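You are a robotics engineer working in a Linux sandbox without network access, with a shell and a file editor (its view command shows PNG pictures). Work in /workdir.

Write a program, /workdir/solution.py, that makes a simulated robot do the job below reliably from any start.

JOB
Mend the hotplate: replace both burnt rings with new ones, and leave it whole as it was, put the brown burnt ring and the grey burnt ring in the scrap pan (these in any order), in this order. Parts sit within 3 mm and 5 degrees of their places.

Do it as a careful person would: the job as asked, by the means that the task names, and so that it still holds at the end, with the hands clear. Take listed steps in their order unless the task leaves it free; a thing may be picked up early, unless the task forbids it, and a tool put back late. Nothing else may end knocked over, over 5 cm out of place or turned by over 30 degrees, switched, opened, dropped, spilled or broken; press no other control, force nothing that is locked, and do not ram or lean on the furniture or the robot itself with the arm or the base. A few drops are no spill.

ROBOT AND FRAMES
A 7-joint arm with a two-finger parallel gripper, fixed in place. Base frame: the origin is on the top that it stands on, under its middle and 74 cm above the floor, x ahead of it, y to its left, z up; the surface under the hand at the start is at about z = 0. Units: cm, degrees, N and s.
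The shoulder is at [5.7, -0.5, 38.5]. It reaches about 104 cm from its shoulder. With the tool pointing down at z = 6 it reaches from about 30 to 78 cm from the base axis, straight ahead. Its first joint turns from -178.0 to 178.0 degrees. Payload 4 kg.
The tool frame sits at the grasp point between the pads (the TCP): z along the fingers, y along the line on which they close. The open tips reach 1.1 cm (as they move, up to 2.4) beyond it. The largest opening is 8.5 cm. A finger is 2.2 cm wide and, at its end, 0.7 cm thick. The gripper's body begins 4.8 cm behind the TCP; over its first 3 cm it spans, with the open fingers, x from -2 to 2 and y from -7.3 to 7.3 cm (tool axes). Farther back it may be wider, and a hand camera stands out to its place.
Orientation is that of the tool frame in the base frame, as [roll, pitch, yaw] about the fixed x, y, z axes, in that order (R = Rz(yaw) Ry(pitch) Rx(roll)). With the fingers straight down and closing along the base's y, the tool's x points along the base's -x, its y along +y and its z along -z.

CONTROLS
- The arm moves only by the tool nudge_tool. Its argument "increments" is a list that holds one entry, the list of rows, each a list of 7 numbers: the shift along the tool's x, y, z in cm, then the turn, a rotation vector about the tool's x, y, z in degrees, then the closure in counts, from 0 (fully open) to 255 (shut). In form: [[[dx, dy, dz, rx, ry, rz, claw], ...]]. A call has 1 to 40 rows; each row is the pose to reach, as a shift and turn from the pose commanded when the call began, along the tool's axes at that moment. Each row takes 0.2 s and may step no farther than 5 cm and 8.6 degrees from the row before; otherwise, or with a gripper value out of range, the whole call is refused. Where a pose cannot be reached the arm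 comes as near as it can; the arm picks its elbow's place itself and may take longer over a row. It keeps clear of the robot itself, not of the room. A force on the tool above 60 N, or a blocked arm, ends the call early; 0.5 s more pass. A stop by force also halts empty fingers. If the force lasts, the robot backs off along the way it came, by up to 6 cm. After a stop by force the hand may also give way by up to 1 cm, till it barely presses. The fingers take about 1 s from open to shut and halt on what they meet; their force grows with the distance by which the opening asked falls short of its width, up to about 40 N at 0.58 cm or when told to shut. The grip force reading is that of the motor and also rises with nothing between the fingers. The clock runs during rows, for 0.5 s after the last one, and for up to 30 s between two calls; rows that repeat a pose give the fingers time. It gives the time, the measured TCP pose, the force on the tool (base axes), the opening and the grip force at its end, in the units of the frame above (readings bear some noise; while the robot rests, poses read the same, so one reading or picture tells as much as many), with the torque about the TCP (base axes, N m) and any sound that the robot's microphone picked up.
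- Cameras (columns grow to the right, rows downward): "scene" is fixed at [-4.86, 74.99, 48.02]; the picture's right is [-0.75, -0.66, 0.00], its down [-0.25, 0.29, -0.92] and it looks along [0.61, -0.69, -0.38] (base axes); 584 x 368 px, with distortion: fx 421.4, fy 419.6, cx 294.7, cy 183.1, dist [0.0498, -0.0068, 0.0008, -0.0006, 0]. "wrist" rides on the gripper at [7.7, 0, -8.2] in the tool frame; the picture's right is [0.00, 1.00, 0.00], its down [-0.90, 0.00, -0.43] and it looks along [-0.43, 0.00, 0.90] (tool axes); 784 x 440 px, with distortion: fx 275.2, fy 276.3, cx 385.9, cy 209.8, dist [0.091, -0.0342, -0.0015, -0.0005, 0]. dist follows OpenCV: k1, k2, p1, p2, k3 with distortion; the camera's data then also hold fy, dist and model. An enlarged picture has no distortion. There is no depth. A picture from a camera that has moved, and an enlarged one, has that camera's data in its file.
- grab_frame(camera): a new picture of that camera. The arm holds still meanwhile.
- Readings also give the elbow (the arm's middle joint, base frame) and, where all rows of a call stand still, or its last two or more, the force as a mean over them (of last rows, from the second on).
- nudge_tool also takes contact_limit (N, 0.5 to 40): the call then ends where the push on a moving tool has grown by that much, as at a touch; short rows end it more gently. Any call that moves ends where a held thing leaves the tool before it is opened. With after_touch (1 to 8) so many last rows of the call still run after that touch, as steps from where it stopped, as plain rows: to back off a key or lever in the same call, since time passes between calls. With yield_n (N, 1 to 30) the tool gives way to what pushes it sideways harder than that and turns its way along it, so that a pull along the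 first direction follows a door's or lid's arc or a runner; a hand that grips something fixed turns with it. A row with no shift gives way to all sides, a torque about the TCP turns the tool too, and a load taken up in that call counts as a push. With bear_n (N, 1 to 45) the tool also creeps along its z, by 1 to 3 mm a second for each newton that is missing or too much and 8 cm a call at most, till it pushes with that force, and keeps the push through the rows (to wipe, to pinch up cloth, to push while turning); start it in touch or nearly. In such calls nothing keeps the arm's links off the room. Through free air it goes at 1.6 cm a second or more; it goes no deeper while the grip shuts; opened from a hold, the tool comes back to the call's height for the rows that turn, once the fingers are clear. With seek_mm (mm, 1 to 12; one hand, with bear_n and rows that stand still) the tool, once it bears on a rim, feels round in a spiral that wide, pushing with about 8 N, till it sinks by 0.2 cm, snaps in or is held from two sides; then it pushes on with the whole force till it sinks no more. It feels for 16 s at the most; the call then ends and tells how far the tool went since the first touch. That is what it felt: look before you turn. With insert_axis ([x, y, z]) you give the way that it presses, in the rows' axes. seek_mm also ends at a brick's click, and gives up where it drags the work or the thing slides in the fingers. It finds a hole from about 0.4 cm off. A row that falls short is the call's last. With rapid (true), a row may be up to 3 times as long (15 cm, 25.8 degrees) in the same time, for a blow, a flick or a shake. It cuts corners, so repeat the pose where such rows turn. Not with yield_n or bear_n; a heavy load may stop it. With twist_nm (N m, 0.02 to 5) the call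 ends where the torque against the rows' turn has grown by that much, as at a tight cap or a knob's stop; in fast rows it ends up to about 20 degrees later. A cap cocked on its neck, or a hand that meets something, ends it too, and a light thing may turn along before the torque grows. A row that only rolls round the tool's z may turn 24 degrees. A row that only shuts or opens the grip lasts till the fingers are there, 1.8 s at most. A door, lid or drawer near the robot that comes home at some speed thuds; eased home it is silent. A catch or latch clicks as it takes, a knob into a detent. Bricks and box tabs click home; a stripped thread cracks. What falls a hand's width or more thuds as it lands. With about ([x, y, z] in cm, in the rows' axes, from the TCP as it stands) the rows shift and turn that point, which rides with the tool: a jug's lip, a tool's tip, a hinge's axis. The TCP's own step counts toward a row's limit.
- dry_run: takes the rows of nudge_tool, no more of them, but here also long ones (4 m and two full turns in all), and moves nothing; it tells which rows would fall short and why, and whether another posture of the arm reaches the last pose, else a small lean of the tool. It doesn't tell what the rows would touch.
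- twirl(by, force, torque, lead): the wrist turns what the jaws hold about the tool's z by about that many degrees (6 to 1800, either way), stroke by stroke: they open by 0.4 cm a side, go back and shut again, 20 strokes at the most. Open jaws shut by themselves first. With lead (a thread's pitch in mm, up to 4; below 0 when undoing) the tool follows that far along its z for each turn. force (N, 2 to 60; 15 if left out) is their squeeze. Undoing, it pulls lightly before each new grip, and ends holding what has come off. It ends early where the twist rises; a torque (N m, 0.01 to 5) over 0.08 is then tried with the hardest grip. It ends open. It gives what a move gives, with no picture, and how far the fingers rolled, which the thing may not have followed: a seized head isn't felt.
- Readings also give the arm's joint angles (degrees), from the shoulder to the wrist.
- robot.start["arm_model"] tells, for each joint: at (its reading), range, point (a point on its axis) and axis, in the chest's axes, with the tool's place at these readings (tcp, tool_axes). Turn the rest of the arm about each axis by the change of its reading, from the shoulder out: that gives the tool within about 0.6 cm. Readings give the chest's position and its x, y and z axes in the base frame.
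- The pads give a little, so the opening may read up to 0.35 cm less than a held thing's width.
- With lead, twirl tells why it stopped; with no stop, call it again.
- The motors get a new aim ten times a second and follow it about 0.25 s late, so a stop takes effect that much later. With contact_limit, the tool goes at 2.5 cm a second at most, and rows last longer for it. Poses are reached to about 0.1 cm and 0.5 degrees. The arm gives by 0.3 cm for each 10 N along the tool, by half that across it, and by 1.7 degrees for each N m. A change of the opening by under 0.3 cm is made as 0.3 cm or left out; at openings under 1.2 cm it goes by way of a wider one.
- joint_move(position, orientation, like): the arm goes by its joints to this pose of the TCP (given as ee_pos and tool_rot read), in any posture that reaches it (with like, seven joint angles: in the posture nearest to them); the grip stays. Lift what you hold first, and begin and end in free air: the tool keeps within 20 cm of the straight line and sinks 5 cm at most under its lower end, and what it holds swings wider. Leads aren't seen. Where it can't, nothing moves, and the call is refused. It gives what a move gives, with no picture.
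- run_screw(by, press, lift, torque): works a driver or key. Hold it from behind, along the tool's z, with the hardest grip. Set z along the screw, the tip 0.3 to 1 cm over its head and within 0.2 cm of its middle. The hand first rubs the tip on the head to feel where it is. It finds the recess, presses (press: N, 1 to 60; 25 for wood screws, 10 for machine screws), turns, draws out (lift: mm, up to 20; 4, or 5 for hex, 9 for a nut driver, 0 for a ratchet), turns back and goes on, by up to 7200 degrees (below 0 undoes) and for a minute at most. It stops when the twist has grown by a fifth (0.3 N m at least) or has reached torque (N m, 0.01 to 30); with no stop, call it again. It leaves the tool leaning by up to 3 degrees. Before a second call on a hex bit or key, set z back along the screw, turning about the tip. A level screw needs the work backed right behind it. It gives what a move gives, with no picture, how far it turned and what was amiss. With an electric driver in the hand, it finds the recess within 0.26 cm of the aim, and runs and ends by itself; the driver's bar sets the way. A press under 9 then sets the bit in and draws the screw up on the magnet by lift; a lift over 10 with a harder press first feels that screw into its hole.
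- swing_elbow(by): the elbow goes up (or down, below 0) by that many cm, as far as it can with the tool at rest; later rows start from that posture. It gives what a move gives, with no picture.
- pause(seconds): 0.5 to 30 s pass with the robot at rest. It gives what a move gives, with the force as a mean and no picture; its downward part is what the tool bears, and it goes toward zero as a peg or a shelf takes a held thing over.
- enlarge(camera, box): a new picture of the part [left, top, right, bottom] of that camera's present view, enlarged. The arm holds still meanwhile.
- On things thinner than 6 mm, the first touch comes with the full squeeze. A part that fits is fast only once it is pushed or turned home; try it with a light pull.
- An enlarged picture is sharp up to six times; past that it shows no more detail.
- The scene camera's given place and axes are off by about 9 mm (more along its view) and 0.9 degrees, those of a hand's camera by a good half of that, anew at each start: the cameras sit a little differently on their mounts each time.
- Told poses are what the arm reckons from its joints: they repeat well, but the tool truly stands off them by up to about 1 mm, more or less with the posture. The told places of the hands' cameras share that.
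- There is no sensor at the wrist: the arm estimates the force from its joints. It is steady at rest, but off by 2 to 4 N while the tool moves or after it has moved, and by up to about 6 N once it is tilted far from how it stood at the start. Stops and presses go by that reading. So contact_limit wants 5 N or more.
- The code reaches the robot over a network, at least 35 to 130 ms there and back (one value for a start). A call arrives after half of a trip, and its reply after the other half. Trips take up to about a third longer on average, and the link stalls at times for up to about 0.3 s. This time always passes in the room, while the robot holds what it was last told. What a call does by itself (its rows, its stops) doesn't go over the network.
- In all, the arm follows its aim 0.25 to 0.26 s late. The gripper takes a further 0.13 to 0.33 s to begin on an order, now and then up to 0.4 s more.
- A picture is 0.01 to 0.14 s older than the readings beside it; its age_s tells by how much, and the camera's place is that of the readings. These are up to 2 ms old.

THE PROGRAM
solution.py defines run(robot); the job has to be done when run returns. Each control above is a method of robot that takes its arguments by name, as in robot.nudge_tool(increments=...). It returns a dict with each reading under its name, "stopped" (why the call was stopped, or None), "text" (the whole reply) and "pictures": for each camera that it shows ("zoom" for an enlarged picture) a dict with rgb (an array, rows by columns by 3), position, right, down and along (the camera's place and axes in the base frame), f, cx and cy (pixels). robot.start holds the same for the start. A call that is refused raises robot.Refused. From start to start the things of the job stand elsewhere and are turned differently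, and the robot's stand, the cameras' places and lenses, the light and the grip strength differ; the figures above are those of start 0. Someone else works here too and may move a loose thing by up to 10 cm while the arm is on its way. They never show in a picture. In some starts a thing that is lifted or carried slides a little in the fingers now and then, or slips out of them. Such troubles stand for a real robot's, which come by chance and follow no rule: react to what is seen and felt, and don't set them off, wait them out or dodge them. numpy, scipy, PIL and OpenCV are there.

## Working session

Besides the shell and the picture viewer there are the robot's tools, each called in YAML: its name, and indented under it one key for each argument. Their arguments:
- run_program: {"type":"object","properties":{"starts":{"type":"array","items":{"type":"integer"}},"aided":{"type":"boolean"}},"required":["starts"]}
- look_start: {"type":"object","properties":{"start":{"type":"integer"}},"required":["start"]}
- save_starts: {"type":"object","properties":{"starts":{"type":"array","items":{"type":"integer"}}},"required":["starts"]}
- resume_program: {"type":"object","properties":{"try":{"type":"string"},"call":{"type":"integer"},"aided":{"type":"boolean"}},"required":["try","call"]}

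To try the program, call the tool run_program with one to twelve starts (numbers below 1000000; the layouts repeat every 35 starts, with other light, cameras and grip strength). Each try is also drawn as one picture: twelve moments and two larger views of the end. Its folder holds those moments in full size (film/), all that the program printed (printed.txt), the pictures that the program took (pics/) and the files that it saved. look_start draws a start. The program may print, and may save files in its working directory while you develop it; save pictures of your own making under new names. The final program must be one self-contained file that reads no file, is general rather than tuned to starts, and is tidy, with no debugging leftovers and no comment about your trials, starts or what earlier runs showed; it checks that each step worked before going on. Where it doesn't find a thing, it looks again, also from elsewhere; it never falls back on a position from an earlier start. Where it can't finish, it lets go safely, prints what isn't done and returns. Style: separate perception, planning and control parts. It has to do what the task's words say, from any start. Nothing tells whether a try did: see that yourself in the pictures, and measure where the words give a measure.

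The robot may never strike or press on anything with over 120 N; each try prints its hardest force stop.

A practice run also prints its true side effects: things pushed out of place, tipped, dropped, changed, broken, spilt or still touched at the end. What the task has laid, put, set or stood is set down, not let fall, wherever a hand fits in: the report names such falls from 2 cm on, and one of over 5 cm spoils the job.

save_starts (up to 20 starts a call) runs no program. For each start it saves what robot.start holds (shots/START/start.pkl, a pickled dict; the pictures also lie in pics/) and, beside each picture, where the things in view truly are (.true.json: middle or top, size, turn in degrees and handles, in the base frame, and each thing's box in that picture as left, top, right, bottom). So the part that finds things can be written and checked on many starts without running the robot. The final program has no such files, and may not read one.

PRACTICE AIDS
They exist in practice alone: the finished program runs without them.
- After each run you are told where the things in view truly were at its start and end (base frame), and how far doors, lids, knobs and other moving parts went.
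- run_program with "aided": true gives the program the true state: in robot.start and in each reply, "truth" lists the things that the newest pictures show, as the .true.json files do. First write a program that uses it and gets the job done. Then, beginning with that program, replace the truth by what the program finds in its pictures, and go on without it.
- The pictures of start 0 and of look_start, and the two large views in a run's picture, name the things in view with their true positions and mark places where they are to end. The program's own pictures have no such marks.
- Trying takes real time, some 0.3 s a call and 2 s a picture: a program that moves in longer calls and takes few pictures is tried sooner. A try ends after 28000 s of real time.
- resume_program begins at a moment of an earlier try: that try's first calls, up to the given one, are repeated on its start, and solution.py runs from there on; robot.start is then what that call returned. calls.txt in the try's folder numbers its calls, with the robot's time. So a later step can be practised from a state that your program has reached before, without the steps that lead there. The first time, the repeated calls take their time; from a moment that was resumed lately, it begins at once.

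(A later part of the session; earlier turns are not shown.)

```bash
cd /workdir && cat src/20_fit.py src/30_find.py
```

```text
# ----------------------------------------------------------------------------
# Perception: pictures, and fitting shapes to their edges
# ----------------------------------------------------------------------------

Fit = namedtuple("Fit", "pose support seen")

MOUNT_PLAY = (0.5, 0.5, 0.7, 0.6, 0.6, 0.6)


class View:
    """A picture with its camera, and the solids that are known to block the view."""

    def __init__(self, picture, mount=None, blockers=()):
        self.rgb = np.asarray(picture["rgb"])[..., :3].astype(np.float32)
        self.smooth = cv2.GaussianBlur(self.rgb, (0, 0), 0.8)
        axes = np.array([picture["right"], picture["down"], picture["along"]], float).T
        self.told = pose(picture["position"], axes=Rotation.from_matrix(axes).as_matrix())
        self.mount = np.eye(4) if mount is None else mount
        self.focal = np.array([picture["f"], picture.get("fy") or picture["f"]], float)
        self.middle = np.array([picture["cx"], picture["cy"]], float)
        dist = picture.get("dist")
        self.dist = np.zeros(5) if dist is None else np.asarray(dist, float)
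        self.size = np.array(self.rgb.shape[1::-1])
        self.blockers = list(blockers)

    @property
    def camera(self):
        return self.told @ self.mount

    def project(self, points, camera=None):
        """Pixels of the points; those outside the lens's field land far off the picture."""
        p = mapped(inverse(self.camera if camera is None else camera), points)
        depth = np.maximum(p[..., 2], 1e-3)
        x, y = p[..., 0] / depth, p[..., 1] / depth
        r2 = np.minimum(x * x + y * y, 2.6)
        k1, k2, p1, p2, k3 = self.dist
        gain = 1 + r2 * (k1 + r2 * (k2 + r2 * k3))
        u = x * gain + 2 * p1 * x * y + p2 * (r2 + 2 * x * x)
        v = y * gain + 2 * p2 * x * y + p1 * (r2 + 2 * y * y)
        return np.where((r2 < 2.6)[..., None], np.stack([u, v], -1) * self.focal + self.middle, -1e4)

    def sees(self, points, solids=(), border=3):
        """Which points lie in the picture with nothing in front of them."""
        pixels = self.project(points)
        free = ((pixels > border) & (pixels < self.size - 1 - border)).all(axis=1)
        eye = self.camera[:3, 3]
        for solid in itertools.chain(self.blockers, solids):
            if free.any():
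                free[free] = ~solid.hides(points[free], eye)
        return free

    def sample(self, pixels):
        grid = np.ascontiguousarray(pixels.reshape(len(pixels), -1, 2), np.float32)
        colours = cv2.remap(self.smooth, grid, None, cv2.INTER_LINEAR,
                            borderMode=cv2.BORDER_REPLICATE)
        return colours.reshape(*pixels.shape[:-1], 3)

    def colours(self, points, solids=()):
        """The colours of those of the points that can be seen."""
        points = points[self.sees(points, solids)]
        return self.sample(self.project(points)) if len(points) else np.zeros((0, 3))

    def plan_view(self, middle, half, height, scale):
        """The level plane at that height as seen from above: colours, mask and the cells' places."""
        ticks = np.arange(-half, half + 1e-6, 1 / scale)
        x, y = np.meshgrid(middle[0] + ticks, middle[1] + ticks)
        places = np.stack([x, y, np.full_like(x, height)], axis=-1)
        mask = self.sees(places.reshape(-1, 3), border=1).reshape(x.shape)
        return self.sample(self.project(places)), mask, places

    def pixels_per_cm(self, place):
        return self.focal[0] / max(np.linalg.norm(place - self.camera[:3, 3]), 1.0)


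class EdgeScan:
    """The contrast across a shape's expected edges in one view, at a range of offsets."""

    STEP = 0.5
    CLEAR = 0.025

    def __init__(self, view, shape, frame, reach, solids=()):
        eye = mapped(inverse(frame), view.camera[:3, 3])
        local, along, outward, shade = shape.outline(eye)
        turn = frame[:3, :3].T
        points, along, outward = mapped(frame, local), along @ turn, outward @ turn
        keep = view.sees(points + 0.12 * outward, placed(shape.solids, frame) + list(solids))
        self.view, self.local, self.seen = view, local[keep], keep.mean()
        self.offsets = np.arange(-np.ceil(reach) - 1, np.ceil(reach) + 1.1, self.STEP)
        points, along, outward, shade = points[keep], along[keep], outward[keep], shade[keep]
        self.pixels = view.project(points)
        tangent = unit(view.project(points + 0.02 * along) - self.pixels)
        normal = tangent[:, ::-1] * [1, -1]
        side = ((view.project(points + 0.02 * outward) - self.pixels) * normal).sum(axis=1)
        self.normals = normal * np.where(side < 0, -1, 1)[:, None]
        self.contrast = np.zeros((0, len(self.offsets)))
        if len(points):
            line = self.pixels[:, None] + self.offsets[:, None] * self.normals[:, None]
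            profile = np.mean([view.sample(line + t * tangent[:, None])
                               for t in (-2.4, -1.2, 0, 1.2, 2.4)], axis=0)
            slope = np.gradient(np.sqrt(profile + 6), self.STEP, axis=1) / 6
            self.contrast = np.where(shade[:, None] == 0, np.sqrt((slope ** 2).mean(axis=2)),
                                     np.maximum(shade[:, None] * slope.mean(axis=2), 0))

    def common_shift(self, reach):
        """Each edge's offset under the one shift of the picture that suits all of them best."""
        ticks = np.linspace(-reach, reach, 2 * int(min(reach, 16)) + 1)
        shifts = np.array([s for s in itertools.product(ticks, ticks) if np.hypot(*s) <= reach])
        offsets = self.normals @ shifts.T
        cells = np.rint((offsets - self.offsets[0]) / self.STEP).astype(int)
        votes = np.tanh(self.contrast / (3 * self.CLEAR)).astype(np.float32)
        votes = cv2.GaussianBlur(votes, (0, 0), sigmaX=max(1.0, reach / 10), sigmaY=0.01)
        return offsets[:, np.take_along_axis(votes, cells, axis=1).sum(axis=0).argmax()]

    def edges(self, expected, window):
        """The offset and the contrast of the edge that each point finds near the expected offset."""
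        c = self.contrast
        peak = np.zeros_like(c)
        peak[:, 1:-1] = c[:, 1:-1] * ((c[:, 1:-1] >= c[:, :-2]) & (c[:, 1:-1] > c[:, 2:]))
        miss = (self.offsets - np.reshape(expected, (-1, 1))) / window
        best = (np.sqrt(peak) * np.exp(-miss ** 2) * (np.abs(miss) <= 1)).argmax(axis=1)
        rows, best = np.arange(len(c)), np.clip(best, 1, c.shape[1] - 2)
        before, here, after = (c[rows, best + k] for k in (-1, 0, 1))
        fine = np.clip((before - after) / (2 * (before - 2 * here + after) - 1e-9), -1, 1)
        offset = self.offsets[best] + fine * self.STEP
        return offset, peak[rows, best] * (np.abs(offset - expected) <= window)


def fit_shape(views, shape, frame, play, reach=0.6, solids=(), mount_play=None, skew=0.0):
    """Move a shape until its outline lies on the edges in the views.

    play is the expected error of the pose (shift and turn in the shape's own axes; 0 holds
    that freedom fixed) and reach how far off, in cm, its edges may be at first.  With
    mount_play the camera's place on its mount is fitted too, and the views are updated.
    """
    play = np.r_[play, np.zeros(6) if mount_play is None else mount_play]
    free = play > 0
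    first, first_mount = frame @ pose(yaw=skew), views[0].mount

    def unpack(x):
        step = np.zeros(12)
        step[free] = x * play[free]
        return first @ twist(step[:6]) @ pose(yaw=-skew), first_mount @ twist(step[6:])

    def residuals(x, matches):
        trial, mount = unpack(x)
        rows = [weight * ((scan.view.project(mapped(trial, scan.local), scan.view.told @ mount)
                           - scan.pixels) * scan.normals).sum(axis=1) - weight * offset
                for scan, offset, weight in matches]
        return np.concatenate(rows + [0.5 * x])

    x = np.zeros(free.sum())
    for stage, window in enumerate((0.25, 0.25, 0.15, 0.1, 0.1)):
        matches = []
        for view in views:
            scale = view.pixels_per_cm(frame[:3, 3])
            span = max(window * scale, 2.0)
            search = (reach, reach / 2, 0, 0, 0)[stage] * scale
            scan = EdgeScan(view, shape, frame, search + span, solids)
            if len(scan.local) >= 8:
                expected = scan.common_shift(search) if search >= 1 else 0.0
                offset, contrast = scan.edges(expected, span)
                weight = np.tanh(contrast / (2 * scan.CLEAR)) / max(0.25 * span, 0.6)
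                matches.append((scan, offset, weight))
        if not matches:
            return Fit(frame, 0.0, 0.0)
        x = least_squares(residuals, x, args=(matches,), loss="cauchy", max_nfev=12,
                          f_scale=3.0 if stage < 2 else 1.0).x
        frame, mount = unpack(x)
        if mount_play is not None:
            for view in views:
                view.mount = mount
    return judge_shape(views, shape, frame, solids)


def judge_shape(views, shape, frame, solids=()):
    """The share of a shape's visible outline that the views bear out, and the share visible."""
    found, seen = [], []
    for view in views:
        span = max(0.08 * view.pixels_per_cm(frame[:3, 3]), 1.3)
        scan = EdgeScan(view, shape, frame, span, solids)
        found.append(scan.edges(0.0, span)[1] > scan.CLEAR)
        seen.append(scan.seen)
    found = np.concatenate(found)
    return Fit(frame, float(found.mean()) if len(found) >= 8 else 0.0, float(max(seen)))


# ----------------------------------------------------------------------------
# Perception: finding things
# ----------------------------------------------------------------------------

def brightness(colours):
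    return np.log(colours.mean(axis=-1) + 8)


def redness(colours):
    return np.log((colours[..., 0] + 8) / (colours[..., 1] + 8))


def yellowness(colours):
    return np.log((colours[..., 1] + 8) / (colours[..., 2] + 8))


def peaks(score, spacing, least, count):
    """The cells of the highest separate peaks, best first."""
    top = cv2.dilate(score, np.ones((2 * spacing + 1, 2 * spacing + 1), np.uint8))
    rows, columns = np.nonzero((score >= top) & (score > least))
    order = np.argsort(-score[rows, columns])[:count]
    return list(zip(rows[order], columns[order]))


def match_pattern(view, middle, half, height, feature, pattern, radius):
    """The poses on the bench at which a pattern of high (1) and low (-1) values fits best."""
    scale = 1.5
    colours, mask, places = view.plan_view(middle, half, height, scale)
    mask = mask.astype(np.float32)
    image = feature(colours).astype(np.float32) * mask
    ticks = np.arange(-int(radius * scale), int(radius * scale) + 1) / scale
    x, y = np.meshgrid(ticks, ticks)
    best, best_yaw = np.full(mask.shape, -1, np.float32), np.zeros(mask.shape)

    def total(values, kernel):
        return cv2.filter2D(values, -1, kernel, borderType=cv2.BORDER_CONSTANT)

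    for yaw in range(0, 180, 5):
        c, s, _ = heading(yaw)
        signs = pattern(c * x + s * y, c * y - s * x).astype(np.float32)
        area = np.abs(signs)
        count = np.maximum(total(mask, area), 1)
        mean, mean_sign = total(image, area) / count, total(mask, signs) / count
        spread = np.maximum(total(image * image, area) / count - mean ** 2, 0) + 0.01
        score = (total(image, signs) / count - mean * mean_sign) / np.sqrt(
            spread * np.maximum(1 - mean_sign ** 2, 0.2))
        score *= np.clip(count / area.sum() / 0.8, 0, 1) ** 2
        best_yaw[score > best] = yaw
        best = np.maximum(best, score)
    return [(float(best[cell]), pose([*places[cell][:2], 0], best_yaw[cell]))
            for cell in peaks(best, int(6 * scale), 0.4, 3)]


def hotplate_pattern(x, y):
    """Two dark trays in a bright top."""
    from_tray = np.maximum(np.abs(x), np.abs(np.abs(y) - BURNER_OFFSETS[1]))
    top = (np.abs(x) < BODY_HIGH[0]) & (np.abs(y) < BODY_HIGH[1])
    return 1.0 * (top & (from_tray > TRAY_HALF + 0.3)) - (from_tray < TRAY_HALF - 0.7)


def pan_pattern(x, y):
    """A red oblong with nothing red round it."""
    outside = np.maximum(np.abs(x) - PAN_HALF[0], np.abs(y) - PAN_HALF[1])
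    return 1.0 * (outside < 0) - ((outside > 1) & (outside < 4))


def hotplate_guesses(view, middle, half):
    """Rough poses at which the hotplate may stand, each perhaps wrong by a half turn."""
    return [frame for score, frame in match_pattern(view, middle, half, LIP_Z, brightness,
                                                    hotplate_pattern, 24) if score > 0.55]


def face_front(views, hotplate):
    """Of a pose and its half turn, the one that has the dark knobs in front; None if neither has."""
    knobs = np.array([[BODY_HIGH[0] + x, y, 6.0] for x in (1.2, 1.6, 2.0) for y in BURNER_OFFSETS])

    def darkness(frame):
        solids = placed(HOTPLATE.solids + [Solid.box(BODY_LOW, BODY_HIGH)], frame)
        steps = [0.0]
        for view in views:
            left, knob, right = (view.colours(mapped(frame, knobs + y * Y), solids) for y in (-4, 0, 4))
            if min(len(left), len(knob), len(right)) > 1:
                left, knob, right = (np.median(brightness(c)) for c in (left, knob, right))
                steps.append(min(left, right) - knob)
        return max(steps)

    best = max((hotplate, hotplate @ pose(yaw=180)), key=darkness)
    return best if darkness(best) > 0.3 else None


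def find_pan(view, middle, half, solids=()):
    """The pose of the scrap pan, or None."""
    for score, frame in match_pattern(view, middle, half, PAN_HEIGHT / 2, redness, pan_pattern, 16):
        fit = fit_shape([view], PAN, frame, [1, 1, 0, 0, 0, 5], reach=1.5, solids=solids)
        if score > 0.55 and fit.support > 0.65 and fit.seen > 0.4:
            return fit.pose
    return None


def find_circles(view, middle, half, height, radii, solids=()):
    """The likeliest places at that height for concentric circles of these radii."""
    scale = float(np.clip(view.pixels_per_cm(np.r_[middle[:2], height]), 4, 6))
    colours, mask, places = view.plan_view(middle, half, height, scale)
    image = cv2.GaussianBlur(np.sqrt(colours + 6), (0, 0), 0.6)
    gx, gy = cv2.Sobel(image, -1, 1, 0) / 8, cv2.Sobel(image, -1, 0, 1) / 8
    xx, yy, xy = (gx * gx).mean(axis=2), (gy * gy).mean(axis=2), (gx * gy).mean(axis=2)
    gain = cv2.erode(mask.astype(np.uint8), None) / (xx + yy + 0.15 ** 2)
    ticks = np.arange(-int(3.5 * scale), int(3.5 * scale) + 1) / scale
    x, y = np.meshgrid(ticks, ticks)
    band = sum(np.exp(-((np.hypot(x, y) - radius) / 0.15) ** 2) for radius in radii)
    angle = 2 * np.arctan2(y, x)
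    score = sum(cv2.filter2D((gain * part).astype(np.float32), -1, band * wave / band.sum(),
                             borderType=cv2.BORDER_CONSTANT)
                for part, wave in ((xx - yy, np.cos(angle)), (2 * xy, np.sin(angle))))
    found = [places[cell] for cell in peaks(score, int(1.5 * scale), 0.25, 8)]
    return [place for place in found if view.sees(place[None], solids)[0]]


def notch_angle(views, frame, solids=()):
    """The turn from a ring's x to its notch, and how clearly the notch stands out."""
    angles = np.arange(0, 360, 2)
    marks = []
    for view in views:
        def band(radius):
            points = mapped(frame, radius * heading(angles) + RING_HEIGHT * Z)
            colours = np.sqrt(view.sample(view.project(points)) + 6)
            colours[~view.sees(points, solids)] = np.nan
            return sum(np.roll(colours, k, axis=0) for k in (-1, 0, 1)) / 3
        rim, face = (band(NOTCH_X + 0.13) + band(NOTCH_X + 0.25)) / 2, band(NOTCH_X - 0.17)
        step = np.nan_to_num(np.linalg.norm(rim - face, axis=1))
        inside = sum(np.roll(step, k) for k in range(-5, 6)) / 11
        beside = sum(np.roll(step, k) + np.roll(step, -k) for k in range(9, 14)) / 10
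        marks.append(inside - beside)
    mark = np.mean(marks, axis=0)
    return float(angles[mark.argmax()]), float(mark.max())


def fit_part(views, kind, frame, play, reach, solids=(), skew=0.0):
    """Fit a part near a pose; a ring's turn is then taken from its notch."""
    play = np.array(play, float)
    if kind is GRATE:
        return fit_shape(views, kind.shape, frame, play, reach, solids, skew=skew)
    play[5] = 0
    fit = fit_shape(views, CAP.shape if kind is CAP else PLAIN_RING, frame, play, reach, solids,
                    skew=skew)
    if kind is not NEW_RING or fit.support < 0.5:
        return fit
    turn, _ = notch_angle(views, fit.pose, solids)
    play[5] = 5
    return fit_shape(views, kind.shape, fit.pose @ pose(yaw=turn), play, 0.1, solids,
                     skew=skew - turn)


def fit_resting(views, kind, frame, solids, reach=1.0):
    """Fit a part that should lie flat at a pose's height, but may lie higher or tilted."""
    free = fit_part(views, kind, frame, [0.7, 0.7, 0.5, 8, 8, 5], reach, solids)
    if abs(free.pose[2, 3] - frame[2, 3]) > 0.35 or tilt_of(free.pose) > 4.5:
        return free
    flat = pose([*free.pose[:2, 3], frame[2, 3]], yaw_of(free.pose))
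    return fit_part(views, kind, flat, [0.3, 0.3, 0, 0, 0, 3], 0.3, solids)


def round_kind(view, frame, solids=()):
    """Which kind of round part a fitted pose shows, by the colours of its top, or None."""
    def colours(radius, z):
        return view.colours(mapped(frame, radius * heading(np.arange(0, 360, 10)) + z * Z), solids)
    face = colours(2.1, RING_HEIGHT)
    if len(face) < 8:
        return None
    face = np.median(face, axis=0)
    brass = yellowness(face) > 0.55 and yellowness(face) > 1.4 * redness(face)
    return NEW_RING if brass else BURNT_RING


def is_sound(kind, fit):
    return fit.support > (0.55 if kind is GRATE else 0.7) and fit.seen > 0.35


def find_round(view, kind, middle, half, level, solids=()):
    """The poses of the rings or caps of that kind that lie on a level, within a square."""
    top, radii = ((CAP_HEIGHT, [CAP_RADIUS]) if kind is CAP
                  else (RING_HEIGHT, [RING_RADIUS, RING_BORE + CHAMFER]))
    found = []
    for place in find_circles(view, middle, half, level + top - 0.05, radii, solids):
        fit = fit_part([view], kind, pose([*place[:2], level]), [0.5, 0.5, 0, 0, 0, 0], 0.4, solids)
        if is_sound(kind, fit) and (kind is CAP or round_kind(view, fit.pose, solids) is kind):
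            found.append(fit.pose)
    return found


def bench_share(views, place, radius, solids):
    """How much of a disc at the bench's height has the bench's wood colour in some view."""
    ticks = np.linspace(-radius, radius, 11)
    points = np.array([[place[0] + x, place[1] + y, 0] for x in ticks for y in ticks
                       if np.hypot(x, y) <= radius])
    wood, other = np.zeros(len(points), bool), np.zeros(len(points), bool)
    for view, colour in views:
        free = view.sees(points, solids)
        if free.any():
            seen = view.sample(view.project(points[free]))
            like = ((np.abs(yellowness(seen) - yellowness(colour)) < 0.13)
                    & (np.abs(redness(seen) - redness(colour)) < 0.2))
            wood[free] |= like
            other[free] |= ~like
    return float(wood.mean())


def bench_colour(view, hotplate, solids):
    """The usual colour of the bench beside the hotplate, or None where too little shows."""
    points = np.array([[x, y, 0] for x in range(-12, 19, 2) for y in range(-40, 41, 2)
                       if x > 13 or abs(y) > 22])
    colours = view.colours(mapped(hotplate, points), solids)
    return np.median(colours, axis=0) if len(colours) > 20 else None
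```

```bash
cd /workdir && cat src/40_plan.py src/50_control.py
```

```text
# ----------------------------------------------------------------------------
# Planning: what stands where, grasps, viewpoints and paths
# ----------------------------------------------------------------------------

FULL_OPENING = 8.5
RELEASE_GAP = 0.8
HOVER, BACK_OFF = 2.5, 6.0

# How to move a part: its pose in the tool's frame, the opening on the way in, and its goal.
Transfer = namedtuple("Transfer", "grip opening goal")


class Part:
    """A loose part, its pose when last known, and whether it has gone astray since."""

    def __init__(self, kind, frame):
        self.kind, self.pose, self.astray = kind, frame, False

    @property
    def middle(self):
        return mapped(self.pose, self.kind.height / 2 * Z)


class Layout:
    """All that is known to stand on the bench."""

    def __init__(self):
        self.hotplate, self.pan, self.parts = None, None, []

    def add(self, kind, frame):
        self.parts.append(Part(kind, frame))
        return self.parts[-1]

    def others(self, part):
        return [other for other in self.parts if other is not part and not other.astray]

    def solids(self, without=None, pan=True):
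        if self.hotplate is None:
            return stand_solids() + [Solid.box([-150, -150, 0], [150, 150, TALLEST])]
        solids = stand_solids() + placed(hotplate_solids(), self.hotplate)
        if pan and self.pan is not None:
            solids += placed(PAN.solids, self.pan)
        for part in self.others(without):
            solids += placed(part.kind.solids, part.pose)
        return solids

    def seat(self, burner, height):
        return self.hotplate @ pose([0, BURNER_OFFSETS[burner], height])

    def over_hotplate(self, frame, margin=0.0):
        x, y, _ = mapped(inverse(self.hotplate), frame[:3, 3])
        return BODY_LOW[0] - margin < x < BODY_HIGH[0] + margin and abs(y) < BODY_HIGH[1] + margin

    def in_pan(self, frame):
        x, y, z = mapped(inverse(self.pan), frame[:3, 3])
        return abs(x) < PAN_HALF[0] - 2 and abs(y) < PAN_HALF[1] - 2 and z < 1.5

    def level_at(self, frame):
        """The height of the open surface under a place."""
        if self.over_hotplate(frame):
            return TRAY_Z
        return PAN_FLOOR if self.pan is not None and self.in_pan(at_height(frame, 0)) else 0.0


def surface_points(solid, spacing):
    ticks = [np.linspace(-h, h, max(int(np.ceil(2 * h / spacing)) + 1, 2)) for h in solid.half]
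    if solid.is_round:
        rim = solid.half[0] * heading(np.linspace(0, 360, 3 * len(ticks[0]), endpoint=False))
        points = np.concatenate([rim + z * Z for z in ticks[2]])
    else:
        points = np.array(list(itertools.product(*ticks)))
        points = points[np.isclose(np.abs(points), solid.half).any(axis=1)]
    return mapped(solid.frame, points)


class Body:
    """Points that move with the tool, each with the gap that it has to keep."""

    def __init__(self, points, gaps):
        self.points, self.gaps = points, gaps

    def holding(self, kind, grip):
        points = np.concatenate([surface_points(solid, 0.6) for solid in placed(kind.solids, grip)])
        return Body(np.vstack([self.points, points]), np.r_[self.gaps, np.full(len(points), 0.5)])

    def clearance(self, tool, solids):
        """By how much the body keeps its gaps from the bench and the solids, up to 3 cm."""
        points = mapped(tool, self.points)
        least = min((points[:, 2] - self.gaps).min(), 3.0)
        low, high = points.min(axis=0) - 4, points.max(axis=0) + 4
        for solid in solids:
            extent = np.abs(solid.frame[:3, :3]) @ solid.half
            if least > -0.5 and ((solid.frame[:3, 3] + extent > low)
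                                 & (solid.frame[:3, 3] - extent < high)).all():
                near = (np.abs(points - solid.frame[:3, 3]) < extent + 4).all(axis=1)
                if near.any():
                    least = min(least, (solid.distance(points[near]) - self.gaps[near]).min())
        return least


@functools.lru_cache(maxsize=None)
def hand_body(opening):
    """The hand; the farther from the finger tips, the wider the gap that it keeps."""
    points = np.concatenate([surface_points(solid, 0.4 if solid.frame[2, 3] > -2 else 1.5)
                             for solid in hand_solids(opening)])
    return Body(points, np.clip(0.08 * (tip_depth(opening) - points[:, 2]), 0, 1.5) + 0.12)


class Reach:
    """A quick measure of how well the arm reaches a pose, from the lengths of its links."""

    def __init__(self, start):
        model = start["arm_model"]
        points = np.array(model["point"]) + start["chest position"]
        self.shoulder = np.r_[points[0, :2], points[1, 2]]
        upper, lower = (np.linalg.norm(points[i] - points[i + 2]) for i in (1, 3))
        self.hand = np.linalg.norm(np.array(model["point"][5]) - model["tcp"])
        self.near, self.far = (np.sqrt(upper ** 2 + lower ** 2 + 2 * upper * lower * np.cos(bend))
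                               for bend in np.radians(model["range"][3][::-1]))

    def wrist(self, tool):
        return tool[:3, 3] - self.hand * tool[:3, 2] - self.shoulder

    def bearing(self, tool):
        x, y, _ = self.wrist(tool)
        return np.degrees(np.arctan2(y, x))

    def roll(self, tool):
        """About the last joint's angle, near 0 with the camera on the side away from the robot."""
        return wrap(hand_yaw(tool) - self.bearing(tool) - 20)

    def strain(self, tool):
        """0 for an easy pose, more near the arm's limits, infinite beyond them."""
        wrist = self.wrist(tool)
        span, roll = np.linalg.norm(wrist), abs(self.roll(tool))
        slack = min(span - self.near, self.far - span, np.linalg.norm(wrist[:2]) - 18)
        if slack < 0.8 or roll > 155:
            return np.inf
        return max(4 - slack, 0) + max(roll - 100, 0) / 25


def hand_yaw(tool):
    """The direction of the hand's camera side, whatever its lean."""
    return np.degrees(np.arctan2(tool[0, 1], -tool[1, 1]))


def hand_lean(tool):
    return np.degrees(np.arcsin(np.clip(tool[2, 0], -1, 1)))


def hover_over(tool):
    return shifted(tool, HOVER * Z)


def stand_off(tool):
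    """Where the hand comes from and goes to: up a little, then back along its fingers."""
    return shifted(tool, HOVER * Z - BACK_OFF * tool[:3, 2])


def grasps(kind, frame):
    """Tool poses that would grip a part, each with a cost for its awkwardness.

    A grate is gripped in the angles between its spokes, which centres it.  A round part is
    gripped across its middle, from any side and with the hand leaning as need be.
    """
    depth = tip_depth(kind.width)
    if kind is GRATE:
        for yaw, higher in itertools.product(range(45, 360, 90), (0, 0.2, 0.42)):
            yield 5 * higher, frame @ hand_pose((kind.tip + higher + depth) * Z, yaw)
        return
    middle = mapped(frame, 0.8 * Z) - 0.8 * Z
    for yaw, lean, higher in itertools.product(yaw_of(frame) + np.arange(0, 360, 15),
                                               (0, 10, 20, 30, 38, 45, 52, 58, -10, -20, -30, -36),
                                               (0, 0.5)):
        sine = np.sin(np.radians(lean))
        tool = hand_pose(middle + 0.8 * sine * heading(yaw)
                         + (kind.tip + higher + 1.1 * abs(sine)) * Z, yaw, lean)
        cost = abs(lean) / 12 + 6 * higher
        if kind is NEW_RING:
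            cost += 1.5 * np.sin(np.radians(yaw - yaw_of(frame))) ** 4
        if tilt_of(frame) > 4:
            cost += 10 * abs(tool[:3, 1] @ frame[:3, 2])
        yield cost, shifted(tool, -depth * tool[:3, 2])


def squared(grip):
    """A part's pose in the tool's frame once the pads have centred and squared it."""
    axis = unit(grip[:3, 2] * [1, 0, 1])
    turn = twist(np.r_[0, 0, 0, np.degrees(np.cross(grip[:3, 2], axis))])
    return pose(grip[:3, 3] * [1, 0, 1], axes=(turn @ grip)[:3, :3])


def has_room(body, tool, solids):
    return all(body.clearance(at, solids) >= 0 for at in (tool, hover_over(tool), stand_off(tool)))


def placings(kind, grip, goals, solids, reach, roll, known=None):
    """The goals at which a part held that way can be let go, with their costs, handiest first."""
    known = {} if known is None else known
    body = hand_body(kind.width + RELEASE_GAP)
    options = []
    for cost, goal in goals:
        tool = goal @ inverse(grip)
        cost += max(reach.strain(tool), reach.strain(stand_off(tool)))
        if np.isfinite(cost):
            options.append((cost + abs(reach.roll(tool) - roll) / 180, goal, tool))
    for cost, goal, tool in sorted(options, key=lambda option: option[0]):
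        key = tuple(np.rint(20 * tool[:3]).astype(int).flat)
        if key not in known:
            known[key] = has_room(body, tool, solids)
        if known[key]:
            yield cost, goal


def transfers(part, goals, solids, reach, now):
    """Grasps that leave the hand room at the part and at one of the goals, handiest first."""
    kind, picks = part.kind, []
    for cost, tool in grasps(kind, part.pose):
        cost += max(reach.strain(tool), reach.strain(stand_off(tool)))
        if np.isfinite(cost):
            picks.append((cost + abs(reach.roll(tool) - reach.roll(now)) / 270, tool))
    ready, known = [], {}
    for cost, tool in sorted(picks, key=lambda pick: pick[0]) + [(np.inf, None)]:
        ready.sort(key=lambda option: option[0])
        while ready and ready[0][0] <= cost + 0.5:
            yield ready.pop(0)[1]
        if tool is None or not has_room(hand_body(kind.width + RELEASE_GAP), tool, solids):
            continue
        grip = inverse(tool) @ part.pose
        wide = has_room(hand_body(kind.opening), tool, solids)
        for more, goal in itertools.islice(
                placings(kind, grip, goals, solids, reach, reach.roll(tool), known), 1):
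            opening = kind.opening if wide else kind.width + RELEASE_GAP
            ready.append((cost + more + 0.5 * (not wide), Transfer(grip, opening, goal)))


def any_turn(places):
    """Goals for a round part whose turn does not matter."""
    return [(cost, frame @ pose(yaw=yaw)) for cost, frame in places for yaw in range(0, 360, 15)]


def stack_places(layout, burner):
    """Where a burner's grate can rest: crosswise on its neighbour's."""
    return [(0.0, layout.seat(1 - burner, STACKED_Z) @ pose(yaw=yaw)) for yaw in (-45, 45)]


def tray_places(layout, burner):
    """Where a burner's cap can rest: in the corners of its tray, best the outer ones."""
    outward = np.sign(BURNER_OFFSETS[burner])
    return any_turn((1.5 * (side != outward) + 0.3 * (front < 0) + 0.3 * (x < y),
                     layout.seat(burner, TRAY_Z) @ pose([front * x, side * y, 0]))
                    for front in (-1, 1) for side in (-1, 1) for x, y in ((5.0, 3.8), (3.8, 5.0)))


def bench_places(layout, part, reach, is_bench):
    """Free places for a ring on the bench beside the hotplate, best near it and near the pan."""
    others = [other.pose for other in layout.others(part) if not layout.over_hotplate(other.pose)]
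    solids, options = layout.solids(without=part), []
    for x, y in itertools.product(np.arange(-8, 18, 2.5), np.arange(-40, 41, 2.5)):
        frame = layout.hotplate @ pose([x, y, 0])
        room = min(solid.distance(mapped(frame, 2 * Z)) for solid in solids) - RING_RADIUS
        strain = reach.strain(stand_off(hand_pose(mapped(frame, 2 * Z), reach.bearing(frame), 10)))
        if (room > 2.5 and np.isfinite(strain) and not layout.over_hotplate(frame)
                and not layout.in_pan(frame) and all(apart(frame, other) > 11 for other in others)):
            options.append((apart(frame, part.pose) / 15 + apart(frame, layout.pan) / 60 + strain
                            + max(6 - room, 0) / 3 + 8 * (1 - is_bench(frame)), frame))
    options.sort(key=lambda option: option[0])
    return any_turn((cost - options[0][0], frame) for cost, frame in options[:14])


def pan_places(layout, part, reach):
    """Places in the pan that are clear of what lies there; the far end is filled first."""
    others = [other.pose for other in layout.others(part) if layout.in_pan(other.pose)]
    places = []
    for x in np.arange(-4.5, 4.6, 0.75):
        frame = layout.pan @ pose([x, 0, PAN_FLOOR])
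        if others:
            gap = min(apart(frame, other) for other in others) - 2 * RING_RADIUS
            if gap > 0.4:
                places.append((abs(gap - 1.2), frame))
        elif abs(x) > 2:
            nearer = apart(layout.pan, pose(reach.shoulder)) - apart(frame, pose(reach.shoulder))
            places.append((abs(abs(x) - 3) + 3 * (nearer > 0), frame))
    return any_turn(places)


def viewpoints(target, distance, reach, solids, now):
    """Tool poses from which the hand's camera sees a place well, each from a new side."""
    options, used = [], []
    for yaw, lean, farther in itertools.product(hand_yaw(now) + np.arange(0, 360, 30),
                                                (0, 15, 30, 45, -15, -30), (1.0, 1.5)):
        tool = hand_pose(target, yaw, lean)
        tool = shifted(tool, -farther * distance * tool[:3, 2])
        aim = mapped(tool, CAMERA_PLACE + (farther * distance + 9) * unit(np.array(CAMERA_AIM)))
        tool = shifted(tool, (target - aim) * [1, 1, 0])
        turn = abs(reach.roll(tool) - reach.roll(now))
        options.append((reach.strain(tool) + abs(lean - 15) / 15 + turn / 90 + 3 * farther, tool))
    around = np.vstack([target, target + 3 * heading(np.arange(0, 360, 60))])
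    for cost, tool in sorted(options, key=lambda option: option[0]):
        eye = mapped(tool, CAMERA_PLACE)
        if (np.isfinite(cost) and all(abs(wrap(hand_yaw(tool) - yaw)) > 50 for yaw in used)
                and hand_body(FULL_OPENING).clearance(tool, solids) > 1.5
                and not any(solid.hides(around, eye).any() for solid in solids
                            if solid.half.min() > 1.5 and solid.distance(around).min() > 0.3)):
            used.append(hand_yaw(tool))
            yield tool


def sweep(start, end, reach, arc=False):
    """Poses at small steps from one tool pose to another, turning the way that the wrist can."""
    turn = (reach.roll(end) - reach.roll(start) + reach.bearing(end) - reach.bearing(start))
    if abs(wrap(turn)) < 20:
        turn = wrap(turn)
    rest = untwist(inverse(start) @ pose(yaw=-turn) @ end)[3:]
    a, b = start[:3, 3] - reach.shoulder, end[:3, 3] - reach.shoulder
    bearings = [np.degrees(np.arctan2(p[1], p[0])) for p in (a, b)]
    radii = [np.linalg.norm(p[:2]) for p in (a, b)]
    count = 1 + int(max(np.linalg.norm(b - a) * (1.4 if arc else 1) / 0.5,
                        np.hypot(abs(turn) + abs(rest[2]), np.linalg.norm(rest[:2]))))
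    leg = []
    for t in np.linspace(0, 1, count + 1)[1:]:
        place = a + t * (b - a)
        if arc:
            place = (np.interp(t, (0, 1), radii) * heading(np.interp(t, (0, 1), bearings))
                     + place[2] * Z)
        axes = pose(yaw=t * turn) @ start @ twist(np.r_[0, 0, 0, t * rest])
        leg.append(pose(place + reach.shoulder, axes=axes[:3, :3]))
    return leg


def routes(start, end, body, solids, reach):
    """Paths that keep clear of everything, lowest first; each has legs up, across and down."""
    gap = min(1.0, body.clearance(start, solids) - 0.1, body.clearance(end, solids) - 0.1)
    low, high = sorted((start[2, 3], end[2, 3]))
    for height in [low] + [high + rise for rise in (0, 2, 4, 7, 10, 14, 19, 25, 32)]:
        up, down = (at_height(tool, max(height, tool[2, 3])) for tool in (start, end))
        for arc in (False, True)[:1 + (apart(start, end) > 12)]:
            legs = [sweep(start, up, reach)] if height > start[2, 3] else []
            legs += [sweep(up, down, reach, arc)]
            legs += [sweep(down, end, reach)] if height > end[2, 3] else []
            path = sum(legs, [])
            middle = len(path) // 2
            if all(body.clearance(tool, solids) > gap for tool in path[middle::-3] + path[middle::3]):
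                yield legs


# ----------------------------------------------------------------------------
# Control: the arm and the cameras
# ----------------------------------------------------------------------------

MOST_ROWS, MOST_TURN = 40, 140
TOUCH_FORCE, BUMP_FORCE = 9.0, 16.0


class Mishap(Exception):
    """Something went otherwise than planned; the step can be tried again."""


class Failure(Exception):
    """A step cannot be done."""


def paced(leg, stride):
    """Rows for a leg: at most stride of its small steps apart, and closer at both ends."""
    ramp = [min(stride, 1 + 2 * k) for k in range(stride // 2 + 1)]
    count = 1
    while True:
        steps = [ramp[min(k, count - 1 - k, len(ramp) - 1)] for k in range(count)]
        if sum(steps) >= len(leg):
            return [leg[int(np.ceil(len(leg) * done / sum(steps))) - 1] for done in np.cumsum(steps)]
        count += 1


class Arm:
    """Moves the tool along planned paths and works the fingers."""

    def __init__(self, robot, layout):
        self.robot, self.layout, self.reading = robot, layout, robot.start
        self.reach = Reach(robot.start)
        self.opening, self.held, self.grip = FULL_OPENING, None, None

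    @property
    def tool(self):
        turn = Rotation.from_euler("xyz", self.reading["tool_rot"], degrees=True)
        return pose(self.reading["ee_pos"], axes=turn.as_matrix())

    @property
    def width(self):
        return self.reading["width"]

    def rows(self, path):
        """The poses as steps from where the tool is, with turns that run on past a half turn."""
        claw = int(round(255 * (1 - self.opening / FULL_OPENING)))
        back, rows, turn = inverse(self.tool), [], np.zeros(3)
        for tool in path:
            step = untwist(back @ tool)
            turn = min((step[3:], step[3:] - 360 * unit(step[3:])),
                       key=lambda option: np.linalg.norm(option - turn))
            rows.append([round(float(value), 3) for value in (*step[:3], *turn)] + [claw])
        return rows

    def send(self, rows, **guards):
        """Run the rows; False if the call was stopped."""
        self.reading = self.robot.nudge_tool(increments=[rows], **guards)
        if self.held is not None:
            part = self.held
            part.pose = self.tool @ self.grip
            if self.width < part.kind.width - 1.2:
                self.held, part.astray = None, True
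                raise Mishap(f"the {part.kind.name} slipped out of the fingers")
        return not self.reading["stopped"]

    def can_follow(self, legs):
        """Whether the arm reaches every pose of a path without meeting itself."""
        stride = max(sum(len(leg) for leg in legs) // (MOST_ROWS - len(legs)) + 1, 8)
        path = [tool for leg in legs for tool in leg[::-stride][::-1]]
        try:
            return "would fall short" not in self.robot.dry_run(increments=[self.rows(path)])["text"]
        except self.robot.Refused:
            return False

    def follow(self, legs, stride=6, **guards):
        """Follow a path; False if the arm was stopped or fell short."""
        path = [tool for leg in legs for tool in paced(leg, stride)]
        while path:
            rows = list(itertools.takewhile(lambda row: np.linalg.norm(row[3:6]) < MOST_TURN,
                                            self.rows(path[:MOST_ROWS])))
            if not self.send(rows, **guards) or not self.is_at(path[len(rows) - 1], 1.5, 3.0):
                return False
            path = path[len(rows):]
        return True

    def go(self, tool, stride=6, **guards):
        return self.follow([sweep(self.tool, tool, self.reach)], stride, **guards)

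    def ways(self, start, end, body, without):
        solids = self.layout.solids(without)
        return itertools.islice(routes(start, end, body, solids, self.reach), 0, 7, 2)

    def body(self):
        if self.held is None:
            return hand_body(max(self.opening, 1.0))
        return hand_body(self.held.kind.width).holding(self.held.kind, self.grip)

    def travel(self, tool):
        """Go to a pose round what is in the way; False if there is no path to it."""
        for legs in self.ways(self.tool, tool, self.body(), self.held):
            if self.can_follow(legs):
                if not self.follow(legs):
                    raise Mishap("the arm was stopped on its way")
                return True
        return False

    def is_at(self, tool, shift, turn):
        miss = untwist(inverse(self.tool) @ tool)
        return np.linalg.norm(miss[:3]) < shift and np.linalg.norm(miss[3:]) < turn

    def settle(self, tool):
        """Take out most of what is left of the error at a pose."""
        for _ in range(2):
            if not self.is_at(tool, 0.07, 0.6):
                self.send(self.rows([self.tool @ twist(0.7 * untwist(inverse(self.tool) @ tool))]))

    def jump(self, tool):
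        """Go to a pose in free air by the joints, ending with the elbow up; False if refused."""
        like = [self.reach.bearing(tool), 45, -20, 90, 0, 45, self.reach.roll(tool) + 10]
        angles = Rotation.from_matrix(tool[:3, :3]).as_euler("xyz", degrees=True)
        try:
            self.reading = self.robot.joint_move(position=tool[:3, 3].tolist(),
                                                 orientation=angles.tolist(),
                                                 like=[float(angle) for angle in like])
        except self.robot.Refused:
            return False
        return not self.reading["stopped"]

    def set_fingers(self, opening):
        if opening != self.opening:
            self.opening = opening
            self.send(self.rows([self.tool]))


class Cameras:
    """Takes pictures, and knows how the hand's camera truly sits on its mount."""

    def __init__(self, robot, arm):
        self.robot, self.arm, self.mount = robot, arm, np.eye(4)
        self.lens = View(robot.start["pictures"]["wrist"])
        self.in_tool = inverse(arm.tool) @ self.lens.told

    def from_hand(self, picture):
        fingers = finger_solids(self.arm.width)
        return View(picture, self.mount, placed(fingers, self.arm.tool) + stand_solids())

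    def scene(self):
        hand = placed(hand_solids(self.arm.width), self.arm.tool)
        return View(self.robot.grab_frame(camera="scene")["pictures"]["scene"], None,
                    hand + stand_solids())

    def wide(self):
        return self.from_hand(self.robot.grab_frame(camera="wrist")["pictures"]["wrist"])

    def close(self, places, radius):
        """An enlarged picture of what lies within a radius of the places."""
        points = np.concatenate([place + radius * heading(np.arange(0, 360, 30)) for place in places])
        pixels = self.lens.project(points, self.arm.tool @ self.in_tool @ self.mount)
        pixels = pixels[pixels[:, 0] > -1e3]
        if len(pixels):
            low, high = (np.clip(corner, 0, self.lens.size).astype(int)
                         for corner in (pixels.min(axis=0), pixels.max(axis=0)))
            if (high - low).min() > 20:
                reply = self.robot.enlarge(camera="wrist", box=[*low.tolist(), *high.tolist()])
                return self.from_hand(reply["pictures"]["zoom"])
        return self.wide()
```

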